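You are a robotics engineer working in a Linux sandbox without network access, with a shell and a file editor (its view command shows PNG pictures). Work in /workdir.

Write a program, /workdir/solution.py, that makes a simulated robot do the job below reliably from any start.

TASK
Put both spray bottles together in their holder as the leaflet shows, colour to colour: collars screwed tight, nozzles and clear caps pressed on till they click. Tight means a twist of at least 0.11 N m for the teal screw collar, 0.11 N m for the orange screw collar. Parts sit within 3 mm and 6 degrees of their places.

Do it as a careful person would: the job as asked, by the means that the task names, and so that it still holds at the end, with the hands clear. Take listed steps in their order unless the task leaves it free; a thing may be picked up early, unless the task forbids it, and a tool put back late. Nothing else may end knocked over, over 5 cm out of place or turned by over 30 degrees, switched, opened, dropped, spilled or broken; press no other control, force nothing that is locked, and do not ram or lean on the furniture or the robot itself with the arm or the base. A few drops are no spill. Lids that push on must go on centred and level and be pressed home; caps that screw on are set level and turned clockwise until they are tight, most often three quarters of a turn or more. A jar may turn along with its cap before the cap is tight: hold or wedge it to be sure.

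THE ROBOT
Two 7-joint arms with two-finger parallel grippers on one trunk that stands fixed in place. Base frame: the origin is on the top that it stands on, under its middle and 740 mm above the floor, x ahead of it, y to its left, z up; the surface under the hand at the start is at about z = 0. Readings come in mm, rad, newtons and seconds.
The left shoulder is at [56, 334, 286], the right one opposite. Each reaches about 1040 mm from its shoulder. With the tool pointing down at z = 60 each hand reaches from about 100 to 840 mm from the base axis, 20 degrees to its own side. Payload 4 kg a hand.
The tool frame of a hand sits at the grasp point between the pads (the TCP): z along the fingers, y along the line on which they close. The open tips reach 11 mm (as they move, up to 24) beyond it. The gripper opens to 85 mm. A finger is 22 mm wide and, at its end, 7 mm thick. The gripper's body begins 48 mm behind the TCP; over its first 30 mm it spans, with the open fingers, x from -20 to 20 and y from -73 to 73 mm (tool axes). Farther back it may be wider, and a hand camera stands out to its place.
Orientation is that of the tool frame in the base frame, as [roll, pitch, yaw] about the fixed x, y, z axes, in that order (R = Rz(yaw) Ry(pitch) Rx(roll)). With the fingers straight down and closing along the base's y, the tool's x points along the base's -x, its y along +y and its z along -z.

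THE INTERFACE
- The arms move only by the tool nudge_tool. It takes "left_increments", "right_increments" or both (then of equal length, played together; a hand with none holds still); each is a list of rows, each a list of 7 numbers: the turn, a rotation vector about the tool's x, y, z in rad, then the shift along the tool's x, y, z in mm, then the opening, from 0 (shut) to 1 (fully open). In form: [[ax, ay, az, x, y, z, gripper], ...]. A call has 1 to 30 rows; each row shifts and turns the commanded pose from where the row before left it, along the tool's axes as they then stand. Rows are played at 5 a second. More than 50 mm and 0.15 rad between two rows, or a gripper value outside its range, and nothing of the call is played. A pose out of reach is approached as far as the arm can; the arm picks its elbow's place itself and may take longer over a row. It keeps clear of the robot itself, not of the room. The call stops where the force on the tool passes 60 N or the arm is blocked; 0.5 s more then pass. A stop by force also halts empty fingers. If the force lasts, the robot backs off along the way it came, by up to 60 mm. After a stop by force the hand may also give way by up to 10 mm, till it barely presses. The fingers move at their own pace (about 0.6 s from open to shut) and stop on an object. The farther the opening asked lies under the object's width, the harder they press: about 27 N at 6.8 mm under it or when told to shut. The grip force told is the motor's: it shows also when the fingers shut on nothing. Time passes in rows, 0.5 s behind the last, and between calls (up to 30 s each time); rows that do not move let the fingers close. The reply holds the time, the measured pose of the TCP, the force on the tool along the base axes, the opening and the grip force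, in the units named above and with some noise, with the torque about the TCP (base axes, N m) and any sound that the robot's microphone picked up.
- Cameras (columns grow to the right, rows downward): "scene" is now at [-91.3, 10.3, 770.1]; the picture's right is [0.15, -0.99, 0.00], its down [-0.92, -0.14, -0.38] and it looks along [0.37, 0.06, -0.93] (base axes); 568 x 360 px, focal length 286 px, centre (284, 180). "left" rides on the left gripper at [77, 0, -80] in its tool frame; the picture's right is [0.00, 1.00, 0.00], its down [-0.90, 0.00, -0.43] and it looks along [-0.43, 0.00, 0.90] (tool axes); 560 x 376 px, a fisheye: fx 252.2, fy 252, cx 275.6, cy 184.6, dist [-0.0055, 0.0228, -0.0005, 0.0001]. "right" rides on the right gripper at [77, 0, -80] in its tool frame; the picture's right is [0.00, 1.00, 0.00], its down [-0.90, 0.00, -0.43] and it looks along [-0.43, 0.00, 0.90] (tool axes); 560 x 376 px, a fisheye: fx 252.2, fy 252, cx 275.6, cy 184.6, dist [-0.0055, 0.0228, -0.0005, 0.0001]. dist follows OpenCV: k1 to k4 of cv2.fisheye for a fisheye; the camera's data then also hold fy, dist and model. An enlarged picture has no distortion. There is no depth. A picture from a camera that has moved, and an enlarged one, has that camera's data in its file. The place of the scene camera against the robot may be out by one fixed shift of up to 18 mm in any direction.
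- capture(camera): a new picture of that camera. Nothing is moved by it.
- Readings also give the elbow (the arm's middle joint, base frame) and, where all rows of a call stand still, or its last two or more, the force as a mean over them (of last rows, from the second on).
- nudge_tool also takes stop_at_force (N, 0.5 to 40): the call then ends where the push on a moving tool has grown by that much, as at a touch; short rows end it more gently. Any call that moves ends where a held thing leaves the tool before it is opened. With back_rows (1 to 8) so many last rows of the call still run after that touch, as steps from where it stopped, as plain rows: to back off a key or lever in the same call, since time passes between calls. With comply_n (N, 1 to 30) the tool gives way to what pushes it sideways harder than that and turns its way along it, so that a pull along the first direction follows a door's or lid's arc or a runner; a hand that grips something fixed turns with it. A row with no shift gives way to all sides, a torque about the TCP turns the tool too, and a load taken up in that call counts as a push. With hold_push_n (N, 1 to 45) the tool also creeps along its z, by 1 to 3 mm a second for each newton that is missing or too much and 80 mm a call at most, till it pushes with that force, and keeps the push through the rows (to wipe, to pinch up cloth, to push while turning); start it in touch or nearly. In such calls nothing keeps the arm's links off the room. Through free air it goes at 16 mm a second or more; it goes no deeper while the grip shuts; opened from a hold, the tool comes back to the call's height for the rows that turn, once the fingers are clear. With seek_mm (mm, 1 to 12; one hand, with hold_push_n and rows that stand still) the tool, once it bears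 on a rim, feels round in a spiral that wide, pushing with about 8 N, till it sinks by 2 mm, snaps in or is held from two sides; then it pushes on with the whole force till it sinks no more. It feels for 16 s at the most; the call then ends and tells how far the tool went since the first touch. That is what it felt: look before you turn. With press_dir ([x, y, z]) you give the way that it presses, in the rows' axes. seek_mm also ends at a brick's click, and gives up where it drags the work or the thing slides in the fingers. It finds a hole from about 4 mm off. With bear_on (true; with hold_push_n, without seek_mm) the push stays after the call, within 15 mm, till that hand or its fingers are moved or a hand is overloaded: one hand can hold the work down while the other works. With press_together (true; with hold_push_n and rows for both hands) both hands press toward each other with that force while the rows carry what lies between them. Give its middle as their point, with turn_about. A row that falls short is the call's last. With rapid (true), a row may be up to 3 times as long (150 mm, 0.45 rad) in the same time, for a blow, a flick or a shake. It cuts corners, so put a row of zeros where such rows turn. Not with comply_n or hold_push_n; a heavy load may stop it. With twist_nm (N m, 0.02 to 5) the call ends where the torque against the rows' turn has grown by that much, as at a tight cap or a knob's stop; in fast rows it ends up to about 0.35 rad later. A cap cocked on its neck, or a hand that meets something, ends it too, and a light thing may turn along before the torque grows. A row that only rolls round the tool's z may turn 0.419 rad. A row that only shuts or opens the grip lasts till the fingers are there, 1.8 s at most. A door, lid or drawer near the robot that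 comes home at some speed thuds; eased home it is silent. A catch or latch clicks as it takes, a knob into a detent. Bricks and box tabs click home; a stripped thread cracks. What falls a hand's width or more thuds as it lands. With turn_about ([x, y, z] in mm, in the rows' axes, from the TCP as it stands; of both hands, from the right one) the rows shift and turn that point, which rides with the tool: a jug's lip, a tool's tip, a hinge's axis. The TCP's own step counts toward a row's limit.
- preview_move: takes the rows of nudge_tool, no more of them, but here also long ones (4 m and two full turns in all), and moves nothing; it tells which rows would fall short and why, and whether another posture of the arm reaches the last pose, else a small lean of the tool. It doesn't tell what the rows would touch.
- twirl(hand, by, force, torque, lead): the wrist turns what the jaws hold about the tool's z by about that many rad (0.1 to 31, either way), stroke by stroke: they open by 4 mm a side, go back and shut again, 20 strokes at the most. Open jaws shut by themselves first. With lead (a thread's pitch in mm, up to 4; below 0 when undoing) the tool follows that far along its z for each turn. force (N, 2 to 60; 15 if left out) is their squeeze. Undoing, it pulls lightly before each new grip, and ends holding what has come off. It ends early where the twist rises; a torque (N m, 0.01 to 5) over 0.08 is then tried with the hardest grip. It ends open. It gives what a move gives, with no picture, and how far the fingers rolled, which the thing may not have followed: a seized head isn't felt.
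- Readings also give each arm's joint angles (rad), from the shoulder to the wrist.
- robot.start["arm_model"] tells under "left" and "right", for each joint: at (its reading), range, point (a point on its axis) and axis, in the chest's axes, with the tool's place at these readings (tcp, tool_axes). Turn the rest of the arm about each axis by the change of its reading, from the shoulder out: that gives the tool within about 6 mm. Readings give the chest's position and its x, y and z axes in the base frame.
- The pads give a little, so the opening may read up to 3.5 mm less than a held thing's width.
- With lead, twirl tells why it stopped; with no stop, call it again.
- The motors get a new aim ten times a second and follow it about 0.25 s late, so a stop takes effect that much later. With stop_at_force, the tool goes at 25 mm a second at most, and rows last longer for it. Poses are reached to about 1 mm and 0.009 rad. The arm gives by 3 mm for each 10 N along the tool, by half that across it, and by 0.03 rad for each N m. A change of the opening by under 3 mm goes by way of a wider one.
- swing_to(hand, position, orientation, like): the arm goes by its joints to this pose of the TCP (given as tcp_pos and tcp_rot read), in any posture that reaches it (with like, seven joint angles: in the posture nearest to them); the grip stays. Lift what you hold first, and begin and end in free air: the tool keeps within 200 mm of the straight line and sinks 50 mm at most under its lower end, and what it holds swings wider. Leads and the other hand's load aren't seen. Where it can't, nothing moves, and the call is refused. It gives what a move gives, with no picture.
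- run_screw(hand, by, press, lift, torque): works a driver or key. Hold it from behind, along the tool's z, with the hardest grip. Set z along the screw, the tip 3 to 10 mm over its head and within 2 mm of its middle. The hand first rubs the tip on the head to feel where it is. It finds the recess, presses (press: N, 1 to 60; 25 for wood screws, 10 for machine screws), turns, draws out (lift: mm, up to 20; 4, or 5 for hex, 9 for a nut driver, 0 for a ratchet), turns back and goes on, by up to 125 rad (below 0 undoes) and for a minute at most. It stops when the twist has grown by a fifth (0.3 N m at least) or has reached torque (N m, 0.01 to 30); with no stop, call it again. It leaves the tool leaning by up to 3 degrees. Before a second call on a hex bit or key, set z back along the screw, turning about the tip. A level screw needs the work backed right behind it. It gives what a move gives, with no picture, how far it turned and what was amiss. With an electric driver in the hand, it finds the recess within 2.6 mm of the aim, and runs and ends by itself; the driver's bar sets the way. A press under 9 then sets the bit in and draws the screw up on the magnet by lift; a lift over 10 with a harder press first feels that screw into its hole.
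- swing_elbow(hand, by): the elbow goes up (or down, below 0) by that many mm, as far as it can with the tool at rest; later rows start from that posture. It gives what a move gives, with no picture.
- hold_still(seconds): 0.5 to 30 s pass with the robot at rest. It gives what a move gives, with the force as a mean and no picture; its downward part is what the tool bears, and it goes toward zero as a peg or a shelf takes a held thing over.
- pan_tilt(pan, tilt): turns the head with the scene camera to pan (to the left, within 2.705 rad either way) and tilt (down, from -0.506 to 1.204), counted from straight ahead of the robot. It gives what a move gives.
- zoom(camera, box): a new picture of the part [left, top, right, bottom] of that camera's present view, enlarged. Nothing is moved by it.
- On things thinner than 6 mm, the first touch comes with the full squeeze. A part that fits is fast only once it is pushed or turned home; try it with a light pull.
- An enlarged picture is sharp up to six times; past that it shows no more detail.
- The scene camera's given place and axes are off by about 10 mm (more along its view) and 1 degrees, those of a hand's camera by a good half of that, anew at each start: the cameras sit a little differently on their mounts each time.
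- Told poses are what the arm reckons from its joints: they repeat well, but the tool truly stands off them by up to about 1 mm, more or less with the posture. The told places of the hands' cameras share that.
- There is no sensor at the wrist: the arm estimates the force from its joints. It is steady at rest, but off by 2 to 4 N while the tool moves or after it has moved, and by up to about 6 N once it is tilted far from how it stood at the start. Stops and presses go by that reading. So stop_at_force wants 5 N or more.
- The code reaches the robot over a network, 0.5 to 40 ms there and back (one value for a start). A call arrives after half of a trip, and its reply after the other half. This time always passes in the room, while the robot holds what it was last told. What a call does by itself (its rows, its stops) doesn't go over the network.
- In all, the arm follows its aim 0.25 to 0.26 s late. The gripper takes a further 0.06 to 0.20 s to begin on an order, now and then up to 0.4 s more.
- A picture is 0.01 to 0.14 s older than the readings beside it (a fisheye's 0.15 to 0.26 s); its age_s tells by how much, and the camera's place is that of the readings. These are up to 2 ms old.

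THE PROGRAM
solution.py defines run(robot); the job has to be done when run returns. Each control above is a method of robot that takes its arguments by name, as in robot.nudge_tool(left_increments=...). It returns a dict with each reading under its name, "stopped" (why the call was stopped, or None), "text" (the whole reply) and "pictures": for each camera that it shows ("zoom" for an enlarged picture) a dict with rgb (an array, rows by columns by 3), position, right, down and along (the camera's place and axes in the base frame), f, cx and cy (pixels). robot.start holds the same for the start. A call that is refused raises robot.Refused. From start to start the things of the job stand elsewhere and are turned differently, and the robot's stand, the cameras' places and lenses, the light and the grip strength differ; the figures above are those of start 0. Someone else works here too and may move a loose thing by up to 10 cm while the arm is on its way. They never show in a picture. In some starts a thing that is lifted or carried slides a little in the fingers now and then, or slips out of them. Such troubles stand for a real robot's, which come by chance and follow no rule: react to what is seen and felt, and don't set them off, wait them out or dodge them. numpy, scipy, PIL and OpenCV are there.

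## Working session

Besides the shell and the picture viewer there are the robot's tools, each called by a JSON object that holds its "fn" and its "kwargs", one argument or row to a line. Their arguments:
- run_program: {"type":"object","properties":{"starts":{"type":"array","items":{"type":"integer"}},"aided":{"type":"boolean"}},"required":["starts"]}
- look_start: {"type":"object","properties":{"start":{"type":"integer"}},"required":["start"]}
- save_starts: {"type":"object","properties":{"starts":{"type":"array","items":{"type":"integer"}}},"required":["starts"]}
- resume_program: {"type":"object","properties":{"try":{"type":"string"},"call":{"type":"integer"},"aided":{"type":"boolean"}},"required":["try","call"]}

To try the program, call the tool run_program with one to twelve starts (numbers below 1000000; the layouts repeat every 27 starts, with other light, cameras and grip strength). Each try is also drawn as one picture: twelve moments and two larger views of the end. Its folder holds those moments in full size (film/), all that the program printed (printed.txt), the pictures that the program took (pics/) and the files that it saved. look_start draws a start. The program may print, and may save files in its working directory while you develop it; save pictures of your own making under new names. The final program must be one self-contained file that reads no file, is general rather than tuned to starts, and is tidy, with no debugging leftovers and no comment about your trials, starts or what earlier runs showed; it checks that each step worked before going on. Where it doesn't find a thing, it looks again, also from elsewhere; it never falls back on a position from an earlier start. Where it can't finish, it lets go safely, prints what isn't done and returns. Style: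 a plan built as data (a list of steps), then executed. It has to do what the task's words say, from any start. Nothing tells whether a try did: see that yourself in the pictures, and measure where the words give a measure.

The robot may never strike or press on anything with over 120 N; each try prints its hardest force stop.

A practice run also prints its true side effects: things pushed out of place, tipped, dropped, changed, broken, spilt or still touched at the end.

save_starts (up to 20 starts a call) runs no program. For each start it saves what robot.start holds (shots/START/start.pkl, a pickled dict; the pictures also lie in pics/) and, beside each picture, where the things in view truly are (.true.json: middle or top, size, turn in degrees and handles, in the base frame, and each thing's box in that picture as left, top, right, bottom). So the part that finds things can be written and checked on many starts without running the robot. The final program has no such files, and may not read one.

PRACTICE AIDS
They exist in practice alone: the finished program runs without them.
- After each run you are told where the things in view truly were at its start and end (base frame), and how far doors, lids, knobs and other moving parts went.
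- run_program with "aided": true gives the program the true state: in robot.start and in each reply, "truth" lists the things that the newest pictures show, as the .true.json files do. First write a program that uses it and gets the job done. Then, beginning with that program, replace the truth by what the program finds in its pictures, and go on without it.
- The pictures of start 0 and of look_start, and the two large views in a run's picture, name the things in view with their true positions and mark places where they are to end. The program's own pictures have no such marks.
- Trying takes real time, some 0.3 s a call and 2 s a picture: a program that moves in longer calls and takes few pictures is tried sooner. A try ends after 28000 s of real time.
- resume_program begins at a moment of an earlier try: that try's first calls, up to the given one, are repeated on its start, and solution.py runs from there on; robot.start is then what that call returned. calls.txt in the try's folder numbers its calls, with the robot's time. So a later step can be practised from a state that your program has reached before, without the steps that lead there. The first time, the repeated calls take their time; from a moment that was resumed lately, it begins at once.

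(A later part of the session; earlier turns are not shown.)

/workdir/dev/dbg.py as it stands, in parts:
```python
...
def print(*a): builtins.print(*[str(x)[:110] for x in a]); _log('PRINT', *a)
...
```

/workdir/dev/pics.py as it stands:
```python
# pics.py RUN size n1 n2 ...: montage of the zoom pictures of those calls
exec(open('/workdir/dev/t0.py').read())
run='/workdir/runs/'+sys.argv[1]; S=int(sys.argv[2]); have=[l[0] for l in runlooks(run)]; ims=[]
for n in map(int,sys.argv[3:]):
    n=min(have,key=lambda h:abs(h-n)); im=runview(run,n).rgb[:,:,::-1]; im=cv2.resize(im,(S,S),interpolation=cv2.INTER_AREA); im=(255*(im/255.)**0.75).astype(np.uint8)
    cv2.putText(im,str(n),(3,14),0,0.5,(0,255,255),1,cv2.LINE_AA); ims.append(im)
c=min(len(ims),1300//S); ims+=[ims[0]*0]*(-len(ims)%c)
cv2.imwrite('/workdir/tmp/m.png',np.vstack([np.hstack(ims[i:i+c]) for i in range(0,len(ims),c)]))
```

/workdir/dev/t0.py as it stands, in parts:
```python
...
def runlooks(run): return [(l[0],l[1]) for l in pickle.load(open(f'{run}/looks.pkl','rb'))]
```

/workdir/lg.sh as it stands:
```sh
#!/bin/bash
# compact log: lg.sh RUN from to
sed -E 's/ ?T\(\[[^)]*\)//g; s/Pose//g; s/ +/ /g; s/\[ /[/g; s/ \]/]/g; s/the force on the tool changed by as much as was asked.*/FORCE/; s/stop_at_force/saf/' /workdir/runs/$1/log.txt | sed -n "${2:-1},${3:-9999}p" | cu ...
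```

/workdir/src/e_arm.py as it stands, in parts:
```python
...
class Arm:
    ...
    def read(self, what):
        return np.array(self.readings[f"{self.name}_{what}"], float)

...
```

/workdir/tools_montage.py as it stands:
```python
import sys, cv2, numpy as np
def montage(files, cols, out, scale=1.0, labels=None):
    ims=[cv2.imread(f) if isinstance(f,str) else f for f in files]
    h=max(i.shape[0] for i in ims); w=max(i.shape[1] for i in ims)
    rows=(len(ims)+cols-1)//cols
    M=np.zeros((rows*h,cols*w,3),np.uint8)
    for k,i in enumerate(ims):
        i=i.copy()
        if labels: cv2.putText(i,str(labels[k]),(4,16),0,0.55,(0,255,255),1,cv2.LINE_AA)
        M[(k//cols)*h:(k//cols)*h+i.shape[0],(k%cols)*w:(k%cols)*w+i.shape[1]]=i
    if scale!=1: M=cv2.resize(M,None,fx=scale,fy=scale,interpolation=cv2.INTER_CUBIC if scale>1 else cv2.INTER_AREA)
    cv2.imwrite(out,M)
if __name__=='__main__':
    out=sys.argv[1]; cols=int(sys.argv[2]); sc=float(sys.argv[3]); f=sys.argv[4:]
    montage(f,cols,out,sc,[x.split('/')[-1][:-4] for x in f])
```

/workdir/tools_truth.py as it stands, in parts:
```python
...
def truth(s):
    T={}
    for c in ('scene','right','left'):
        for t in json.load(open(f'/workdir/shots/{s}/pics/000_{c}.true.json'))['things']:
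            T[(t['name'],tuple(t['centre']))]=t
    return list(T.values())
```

```bash
cd /workdir && grep -n "STEP\|PRINT\|NEWPOS" runs/032_start38/log.txt | cut -c1-200; echo; grep -n "STEP\|PRINT\|NEWPOS" runs/032_start37/log.txt | cut -c1-200; ls shots | head -40
```

```text
1:   0.0 #0 === STEP find the holder and the parts real 0
12:  71.2 #50 === STEP stand the teal bottle in the teal ring real 154
21: 127.4 #71 NEWPOS teal spray bottle [261. -25.  38.] 90 -33.0
22: 130.2 #73 NEWPOS teal spray bottle [261. -24.  26.] 90 -33.0
33: 179.7 #99 NEWPOS teal spray bottle [259. -26.  58.] 0 -38.0
47: 232.5 #137 === STEP stand the orange bottle in the orange ring real 357
48: 236.2 #138 NEWPOS orange sock [579. 612.   4.] None None
49: 236.2 #138 NEWPOS orange sock [579. 700.   4.] None None
61: 282.5 #172 === STEP put a pump into the teal bottle real 427
74: 335.6 #212 NEWPOS pump with dip tube [216. 236.  18.] 84 125.0
76: 336.8 #213 NEWPOS pump with dip tube [211. 236.  11.] 79 117.0
79: 351.5 #226 PRINT put a pump into the teal bottle: the pump does not sit right on the teal stack
93: 420.5 #275 === STEP centre the pump on the teal bottle real 597
99: 442.6 #290 === STEP put a pump into the orange bottle real 622
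113: 577.7 #341 PRINT put a pump into the orange bottle: no pump is to be found
129: 735.1 #404 PRINT put a pump into the orange bottle: no pump is to be found
145: 895.5 #467 PRINT put a pump into the orange bottle: no pump is to be found
161:1054.9 #530 PRINT put a pump into the orange bottle: no pump is to be found
177:1216.1 #593 PRINT put a pump into the orange bottle: no pump is to be found
178:1216.1 #593 === STEP set the teal collar on the teal bottle real 1728
184:1249.2 #611 NEWPOS teal screw collar [391. 113.  20.] 0 -74.0
186:1249.2 #611 PRINT set the teal collar on the teal bottle: the teal collar has left the fingers
202:1344.5 #671 === STEP screw the teal collar tight real 1952
227:1453.5 #735 === STEP press a nozzle onto the teal bottle real 2275
239:1497.6 #770 === STEP press a cap onto the teal bottle real 2355
251:1547.8 #806 === STEP clear the hands real 2445
252:1552.3 #807 PRINT Not done: put a pump into the orange bottle; centre the pump on the orange bottle; set the orange collar on the orange bottle; screw the orange collar tight; press a nozzle onto 

1:   0.0 #0 === STEP find the holder and the parts real 0
12:  71.0 #50 === STEP stand the teal bottle in the teal ring real 161
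24: 141.5 #86 === STEP stand the orange bottle in the orange ring real 257
25: 149.1 #88 NEWPOS orange sock [529. 562.   4.] None None
26: 149.1 #88 NEWPOS orange sock [529. 650.   4.] None None
38: 195.4 #122 === STEP put a pump into the teal bottle real 335
50: 248.0 #158 === STEP centre the pump on the teal bottle real 398
56: 263.4 #172 === STEP put a pump into the orange bottle real 417
68: 317.7 #210 === STEP centre the pump on the orange bottle real 486
74: 333.1 #224 === STEP set the teal collar on the teal bottle real 506
86: 383.0 #260 === STEP screw the teal collar tight real 576
111: 496.0 #325 === STEP set the orange collar on the orange bottle real 854
143: 684.4 #476 === STEP screw the orange collar tight real 1334
168: 806.8 #543 === STEP press a nozzle onto the teal bottle real 1737
171: 829.3 #553 NEWPOS black spray nozzle [378. 167.  16.] 0 -53.0
172: 830.2 #554 NEWPOS black spray nozzle [395. 165.  16.] 0 -52.0
174: 830.2 #555 PRINT press a nozzle onto the teal bottle: the nozzle is no longer where it was
188: 891.6 #603 === STEP press a nozzle onto the orange bottle real 1893
196: 981.0 #640 PRINT press a nozzle onto the orange bottle: the nozzle is no longer where it was
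205:1065.0 #679 PRINT press a nozzle onto the orange bottle: the nozzle is no longer where it was
214:1156.3 #722 PRINT press a nozzle onto the orange bottle: the nozzle is no longer where it was
223:1246.8 #765 PRINT press a nozzle onto the orange bottle: the nozzle is no longer where it was
232:1346.1 #812 PRINT press a nozzle onto the orange bottle: the nozzle is no longer where it was
233:1346.1 #812 === STEP press a cap onto the teal bottle real 2682
242:1380.5 #834 NEWPOS clear dust cap [369. 100.  36.] 91 -168.0
243:1383.4 #836 NEWPOS clear dust cap [369. 100.  23.] 91 -168.0
254:1430.8 #859 NEWPOS clear dust cap [368. 104.  38.] 1 113.0
255:1433.6 #861 NEWPOS clear dust cap [368. 104.  25.] 1 113.0
269:1484.4 #899 === STEP clear the hands real 2916
270:1489.4 #900 PRINT Not done: press a nozzle onto the orange bottle; press a cap onto the orange bottle
0
1
10
11
12
13
14
15
16
17
18
19
2
20
21
22
23
24
25
26
27
28
29
3
4
5
6
7
8
9
```

```bash
cd /workdir && ./lg.sh 032_start37 188 205 200; python3 dev/pics.py 032_start37 420 632 636 640 675 677 679; ./lg.sh 032_start38 99 113 170
```

```text
 891.6 #603 === STEP press a nozzle onto the orange bottle real 1893
 897.4 #606 inspect nozzle ([267.87 475.49 6.54] t176.9 h-76 s0.67) m0.43 -> None
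 914.1 #613 inspect nozzle ([179.32 -13.81 16.19] t89.6 h-2 s0.40) m0.30 -> None
 921.9 #622 survey [nozzle ([577.75 588.18 7.56] t85.4 h120 s0.40) m0.23 nozzle ([186.2 99.25 16.33] t86.7 h1 s0.41) m0.26 nozzle ([248.2 -175.45 15.4] t179.4 h118 s0.43) m0.23 nozzle ([191.61 577.22 
 952.0 #629 inspect nozzle ([267.71 475.85 6.41] t178.6 h-120 s0.67) m0.42 -> None
 969.1 #636 inspect nozzle ([306.25 485.02 7.36] t91.2 h87 s0.46) m0.29 -> nozzle ([266.73 476.95 6.5] t180.0 h145 s0.67) m1.00
 969.1 #636 choose_grasp Grasp(left [272.14 486.33 27.78] x[0.43 0.75 -0.5] z[-0.25 -0.43 -0.87] o32 c265)
 981.0 #640 lastlook ([266.64 476.94 6.5] t180.0 h144 s0.12) shift [-0.09 -0. -0.]
 981.0 #640 PRINT press a nozzle onto the orange bottle: the nozzle is no longer where it was
 991.9 #647 look_at_stack left orange Top134.5 ([244.76 49.06 134.11] t0.3 h61 s0.38)
1000.3 #653 look_at_stack left orange Top134.5 ([233.48 45.44 134.39] t2.1 h167 s0.21)
1007.5 #656 inspect nozzle ([266.73 476.95 6.5] t180.0 h145 s0.67) m1.00 -> None
1016.7 #665 survey [nozzle ([577.75 588.18 7.56] t85.4 h120 s0.40) m0.23 nozzle ([186.2 99.25 16.33] t86.7 h1 s0.41) m0.26 nozzle ([248.2 -175.45 15.4] t179.4 h118 s0.43) m0.23 nozzle ([191.61 577.22 
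1037.0 #668 inspect nozzle ([267.7 475.88 6.42] t178.6 h-122 s0.66) m0.42 -> None
1053.6 #675 inspect nozzle ([306.21 485.21 7.32] t89.9 h88 s0.47) m0.30 -> nozzle ([266.66 477.09 6.5] t180.0 h178 s0.73) m1.00
1053.6 #675 choose_grasp Grasp(left [272.07 486.47 27.78] x[0.43 0.75 -0.5] z[-0.25 -0.43 -0.87] o32 c265)
1065.0 #679 lastlook ([266.76 476.94 6.5] t180.0 h178 s0.10) shift [0.1 -0.15 -0.]
1065.0 #679 PRINT press a nozzle onto the orange bottle: the nozzle is no longer where it was
 442.6 #290 === STEP put a pump into the orange bottle real 622
 448.2 #300 survey [nozzle ([164.48 -98.87 7.43] t89.6 h-146 s0.42) m0.21 nozzle ([75.69 52.94 7.43] t89.5 h-103 s0.46) m0.24 nozzle ([174.13 -201.24 7.59] t89.9 h144 s0.
 467.4 #303 inspect pump ([407.75 394.78 10.] t0.0 h0 s0.00) m1.00 -> None
 477.4 #306 inspect pump ([409.86 -105.22 10.] t0.0 h0 s0.00) m1.00 -> None
 484.4 #309 inspect pump ([408.47 224.78 10.] t0.0 h0 s0.00) m1.00 -> None
 491.1 #312 inspect pump ([409.14 64.78 10.] t0.0 h0 s0.00) m1.00 -> None
 500.7 #315 inspect pump ([406.98 574.77 10.] t0.0 h0 s0.00) m1.00 -> None
 515.6 #319 inspect pump ([410.62 -285.22 10.] t0.0 h0 s0.00) m1.00 -> None
 526.0 #323 inspect pump ([217.75 393.97 10.] t0.0 h0 s0.00) m1.00 -> None
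 537.0 #327 inspect pump ([219.86 -106.02 10.] t0.0 h0 s0.00) m1.00 -> None
 547.5 #331 inspect pump ([218.47 223.97 10.] t0.0 h0 s0.00) m1.00 -> None
 553.8 #334 inspect pump ([219.14 63.97 10.] t0.0 h0 s0.00) m1.00 -> None
 564.8 #337 inspect pump ([216.99 573.97 10.] t0.0 h0 s0.00) m1.00 -> None
 577.7 #341 inspect pump ([220.63 -286.02 10.] t0.0 h0 s0.00) m1.00 -> None
 577.7 #341 PRINT put a pump into the orange bottle: no pump is to be found
```

View /workdir/tmp/m.png

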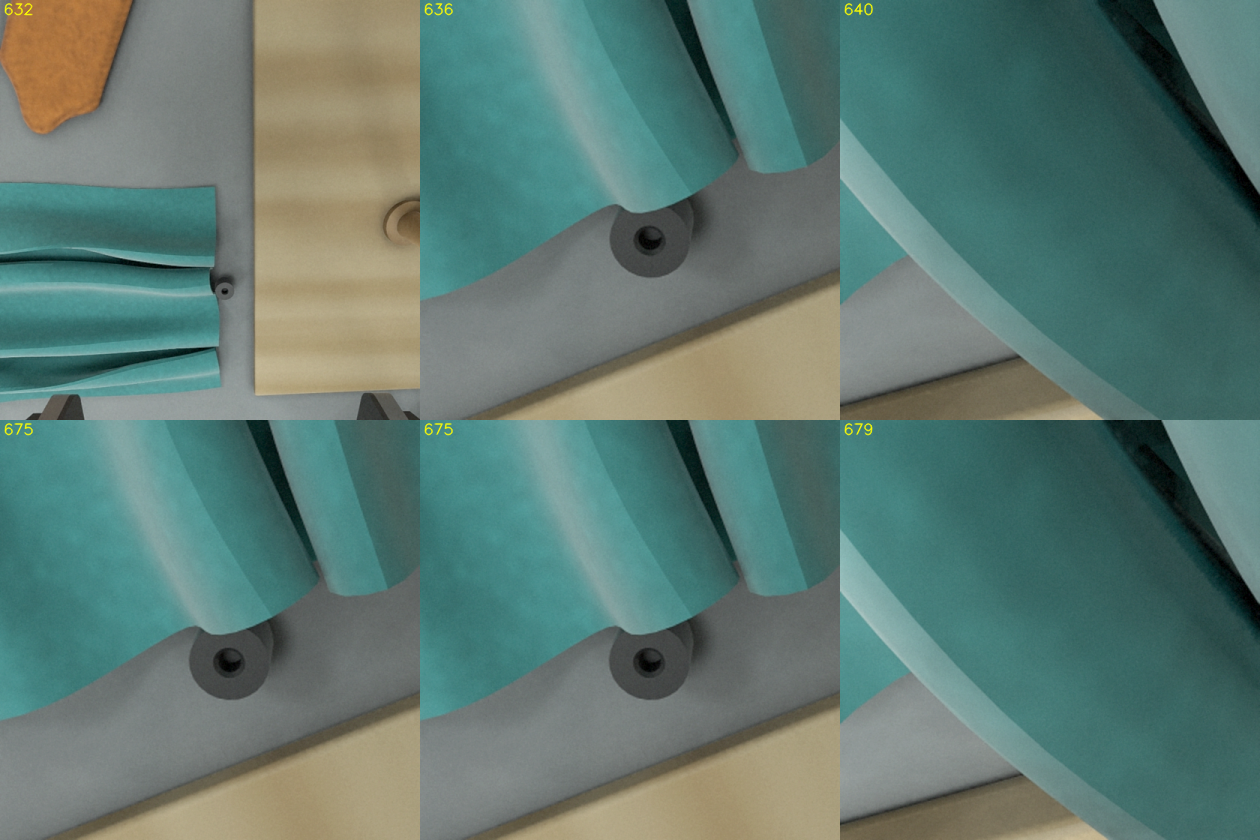

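```bash
cd /workdir && cat tools_truth.py; python3 - <<'EOF'
from tools_truth import truth
import numpy as np
for s in range(27):
    T=truth(s); H=[t for t in T if 'holder' in t['name']][0]
    h=np.array(H['centre'])
    print(s,h[:2],H.get('yaw'),[(t['name'],(np.array(t['centre'])-h*[1,1,0]).round().astype(int).tolist(),t.get('size'),t.get('yaw')) for t in T if not any(k in t['name'] for k in ('holder','bottle','collar','cap','nozzle','tube','leaflet')) ] if s<3 else [(t['name'][:10],(np.array(t['centre'])-h*[1,1,0]).round().astype(int).tolist()) for t in T if 'towel' in t['name'] or 'cloth' in t['name']])
EOF
cat dev/t9.py
```

```text
import json,glob
def truth(s):
    T={}
    for c in ('scene','right','left'):
        for t in json.load(open(f'/workdir/shots/{s}/pics/000_{c}.true.json'))['things']:
            T[(t['name'],tuple(t['centre']))]=t
    return list(T.values())
0 [290.  95.] -90.0 [('spray project board', [75, 0, 51], [720.0, 310.0, 101.0], -90.0), ('orange sock', [289, 467, 4], None, None)]
1 [290. -55.] -90.0 [('spray project board', [75, 0, 51], [720.0, 310.0, 101.0], -90.0), ('orange sock', [289, 467, 4], None, None)]
2 [290.  95.] -90.0 [('spray project board', [75, 0, 51], [720.0, 310.0, 101.0], -90.0), ('orange sock', [289, 467, 4], None, None), ('orange sock', [289, 555, 4], None, None), ('teal tea towel', [16, 512, 9], None, None)]
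3 [240.  95.] -90.0 [('teal tea t', [17, 512, 9])]
4 [240. -55.] -90.0 []
5 [290. -55.] -90.0 [('teal tea t', [17, 512, 9])]
6 [240.  45.] -90.0 []
7 [290.  -5.] -90.0 [('teal tea t', [16, 512, 9])]
8 [290.  -5.] -90.0 [('teal tea t', [17, 512, 9])]
9 [290.  45.] -90.0 []
10 [240.  95.] -90.0 [('teal tea t', [17, 512, 9])]
11 [290. 145.] -90.0 [('teal tea t', [16, 512, 9])]
12 [290.  -5.] -90.0 []
13 [290. -55.] -90.0 []
14 [240.  95.] -90.0 []
15 [240.  -5.] -90.0 []
16 [290. 145.] -90.0 [('teal tea t', [16, 512, 9])]
17 [290. 145.] -90.0 [('teal tea t', [17, 512, 9])]
18 [290.  45.] -90.0 [('teal tea t', [17, 512, 9])]
19 [290.  -5.] -90.0 []
20 [290. -55.] -90.0 [('teal tea t', [17, 512, 9])]
21 [240.  95.] -90.0 [('teal tea t', [16, 512, 9])]
22 [290.  -5.] -90.0 [('teal tea t', [16, 512, 9])]
23 [290.  45.] -90.0 [('teal tea t', [17, 512, 9])]
24 [240.  -5.] -90.0 []
25 [240.  45.] -90.0 []
26 [290.  45.] -90.0 [('teal tea t', [17, 512, 9])]
# planner on the true layouts
exec(open('dev/t0.py').read())
from tools_truth import truth
K={k.name:k for k in KINDS}
class Fake(Arm):
    def __init__(s,name):
        s.name=name; s.side=1 if name=='left' else -1; s.shoulder=np.array([60.,330*s.side,286]); s.load=None; s.parked=False
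arms=[Fake('left'),Fake('right')]
def ypr(R):
    y,_,p=Rotation.from_matrix(R).as_euler('ZXY',degrees=True); 
    return 'y%.0f p%.0f'%(np.degrees(np.arctan2(R[1,1],R[0,1]))+90,np.degrees(np.arctan2(-R[2,0],-R[2,2]))*-1)
AX=pickle.load(open('tmp/axes.pkl','rb')) if glob.glob('tmp/axes.pkl') else {}
def scene_of(st):
    T=truth(st); H=np.array([t for t in T if 'holder' in t['name']][0]['centre']); H[2]=37
    sc=Scene(np.array([H+[0,45,0],H-[0,45,0]]))
    for t in T:
        if kindof(t):
            k=K[kindof(t)]; c=np.array(t['centre']); tl=np.radians(t['tilt'])
            ax=AX.get((st,k.name,t['tilt']),UP*np.cos(tl)+np.sin(tl)*heading(t['yaw']))
            if t['tilt'] in(0,90,180): c[2]=sc.ground(c)+k.shape.drop(ax)
            sc.note(Thing(k,Pose(c,ax)))
    return sc
if __name__=='__main__':
  for st in map(int,sys.argv[1:]):
    sc=scene_of(st); out=[]
    for k in (*BOTTLES.values(),PUMPS,PUMPS,*COLLARS.values(),NOZZLES,NOZZLES,CAPS,CAPS):
        th=[t for t in sc.loose if t.kind is k][0]; txt='%s(%d,%d t%.0f)'%(k.name,*th.pose.middle[:2],th.pose.tilt); t0=time.time()
        for i in range(4):
            g=choose_grasp(sc,arms,th); sc.forget(th)
            if not g: txt+=' NO GRASP'; break
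            a=g.arm; a.load=Thing(k,th.pose.into(g.position,g.axes)); a.load_width=g.width
            txt+=' [%s %s o%.0f hold%.1f c%.0f]'%(a.name[0],ypr(g.axes),g.opening-g.width,between_pads(k,a.load.pose,g.width),g.cost)
            if fit_to_mount(a.load): break
            try: p,R,pose=choose_resting_place(sc,arms,a); pose=pose.pose
            except Trouble: txt+=' NO PLACE'; break
            lp=a.load.pose.out_of(p,R)
            txt+=' -> %s tilt%.0f fall%.1f'%(ypr(R),lp.tilt,lp.middle[2]-k.shape.drop(lp.axis)-9); th=Thing(k,pose); sc.note(th)
        if i or not g or g.cost>22: print(st,txt,'%.1fs'%(time.time()-t0))
        if k in BOTTLES.values(): sc.built.append(Thing(k,BOTTLE.standing(sc.rings[k.tint],15)))
```

```bash
cd /workdir && python3 dev/pics.py 032_start38 420 296 297 331 323 337 226; python3 - <<'EOF'
exec(open('dev/t0.py').read())
print([l for l in runlooks('runs/032_start38') if 210<l[0]<345])
EOF
```

```text
[(217, 'left'), (220, 'left'), (223, 'left'), (226, 'left'), (229, 'left'), (232, 'left'), (235, 'left'), (238, 'left'), (242, 'right'), (243, 'right'), (246, 'right'), (250, 'right'), (259, 'right'), (262, 'right'), (263, 'right'), (272, 'right'), (275, 'right'), (279, 'left'), (282, 'left'), (295, 'scene'), (296, 'scene'), (297, 'scene'), (298, 'scene'), (299, 'scene'), (300, 'scene'), (303, 'left'), (306, 'left'), (309, 'left'), (312, 'left'), (315, 'left'), (319, 'right'), (323, 'left'), (327, 'right'), (331, 'left'), (334, 'left'), (337, 'left'), (341, 'right')]
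```

View /workdir/tmp/m.png

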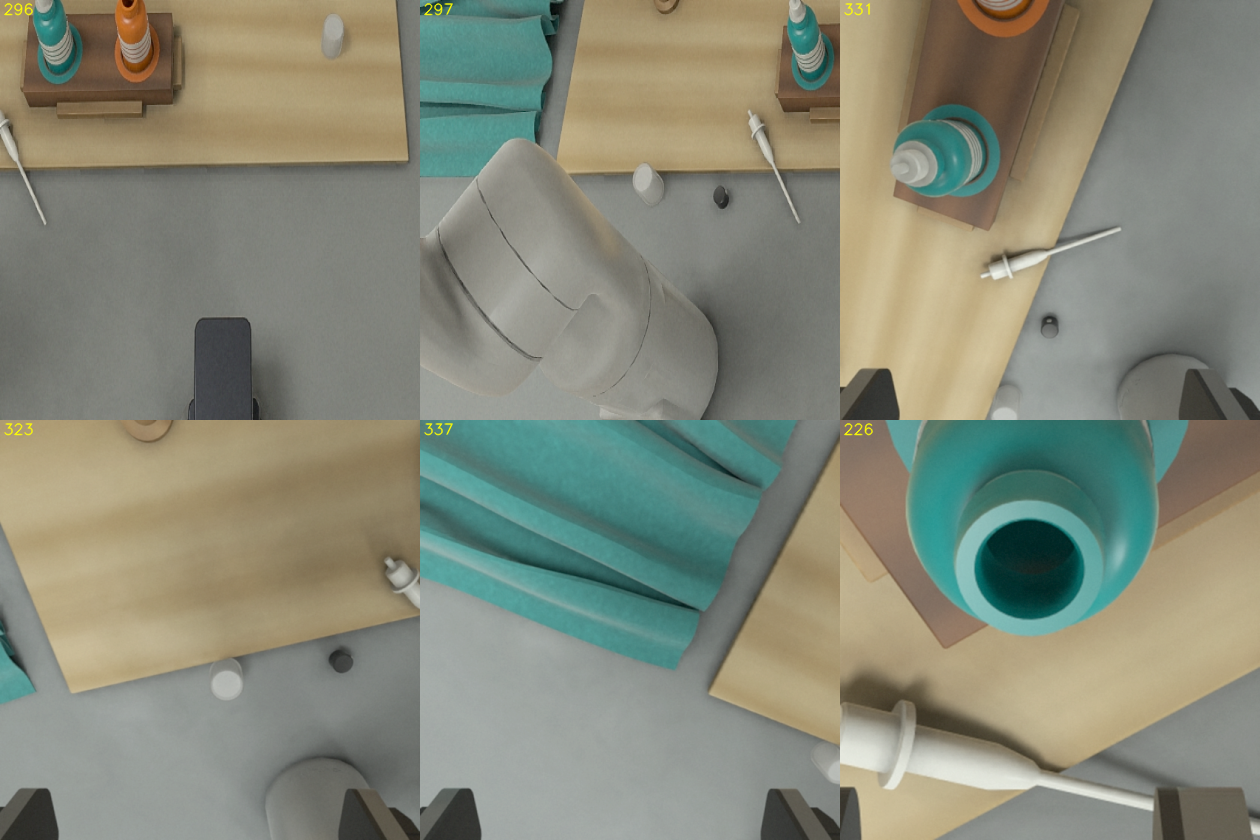

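```bash
cd /workdir && grep -h "inspect pump" runs/032_*/log.txt | grep "m1.00 -> pump" | sed -E 's/T\(.*//; s/Pose//g; s/ +/ /g' | cut -c1-170 | head -20; python3 -c "import scipy; print(scipy.__version__)"; python3 dev/pics.py 032_start38 600 303 306
```

```text
 353.7 #207 inspect pump ([364.42 345.97 68. ] t0.0 h0 s0.00) m1.00 -> pump ([365.69 345.85 68.39] t0.3 h-36 s0.69) m1.00 
 426.2 #259 inspect pump ([ 366.48 -154.03 68. ] t0.0 h0 s0.00) m1.00 -> pump ([ 365.02 -154.6 67.53] t0.1 h-123 s0.74) m1.00 
 267.6 #167 inspect pump ([312.15 345.35 68. ] t0.0 h0 s0.00) m1.00 -> pump ([314.99 344.81 67.64] t0.3 h-97 s0.66) m1.00 
 337.9 #219 inspect pump ([ 317.62 -154.62 68. ] t0.0 h0 s0.00) m1.00 -> pump ([ 314.79 -154.85 67.64] t0.4 h56 s0.70) m1.00 
 208.8 #129 inspect pump ([312.83 344.35 68. ] t0.0 h0 s0.00) m1.00 -> pump ([313.58 344.09 67.91] t0.3 h22 s0.71) m1.00 
 280.7 #181 inspect pump ([ 314.05 -155.65 68. ] t0.0 h0 s0.00) m1.00 -> pump ([ 314.44 -155. 68.3 ] t0.4 h79 s0.65) m1.00 
 296.2 #179 inspect pump ([362.75 394.59 68. ] t0.0 h0 s0.00) m1.00 -> pump ([363.97 394.17 67.52] t0.2 h119 s0.70) m1.00 
 382.9 #246 inspect pump ([ 364.86 -105.41 68. ] t0.0 h0 s0.00) m1.00 -> pump ([ 364.1 -104.87 68.05] t0.1 h52 s0.75) m1.00 
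 332.8 #210 inspect pump ([366.06 194.7 68. ] t0.0 h0 s0.00) m1.00 -> pump ([365.37 194.8 67.44] t0.2 h-23 s0.63) m1.00 
 403.0 #262 inspect pump ([ 366.08 -305.3 68. ] t0.0 h0 s0.00) m1.00 -> pump ([ 365.05 -304.76 67.42] t0.2 h-124 s0.71) m1.00 
 245.0 #154 inspect pump ([312.87 345.87 68. ] t0.0 h0 s0.00) m1.00 -> pump ([313.7 345.94 67.72] t0.1 h-89 s0.68) m1.00 
 316.9 #206 inspect pump ([ 314.26 -154.13 68. ] t0.0 h0 s0.00) m1.00 -> pump ([ 314.9 -154.72 67.56] t0.1 h10 s0.71) m1.00 
 244.0 #154 inspect pump ([362.43 393.05 68. ] t0.0 h0 s0.00) m1.00 -> pump ([365.9 393.46 68.2 ] t0.2 h145 s0.72) m1.00 
 314.4 #206 inspect pump ([ 367.43 -106.93 68. ] t0.0 h0 s0.00) m1.00 -> pump ([ 365.26 -105.41 67.48] t0.1 h27 s0.68) m1.00 
 202.7 #129 inspect pump ([366.49 295.62 68. ] t0.0 h0 s0.00) m1.00 -> pump ([365.19 295.4 66.94] t0.3 h-19 s0.64) m1.00 
 273.6 #181 inspect pump ([ 364.81 -204.38 68. ] t0.0 h0 s0.00) m1.00 -> pump ([ 365.49 -204.86 67.88] t0.0 h152 s0.75) m1.00 
1.16.1
```

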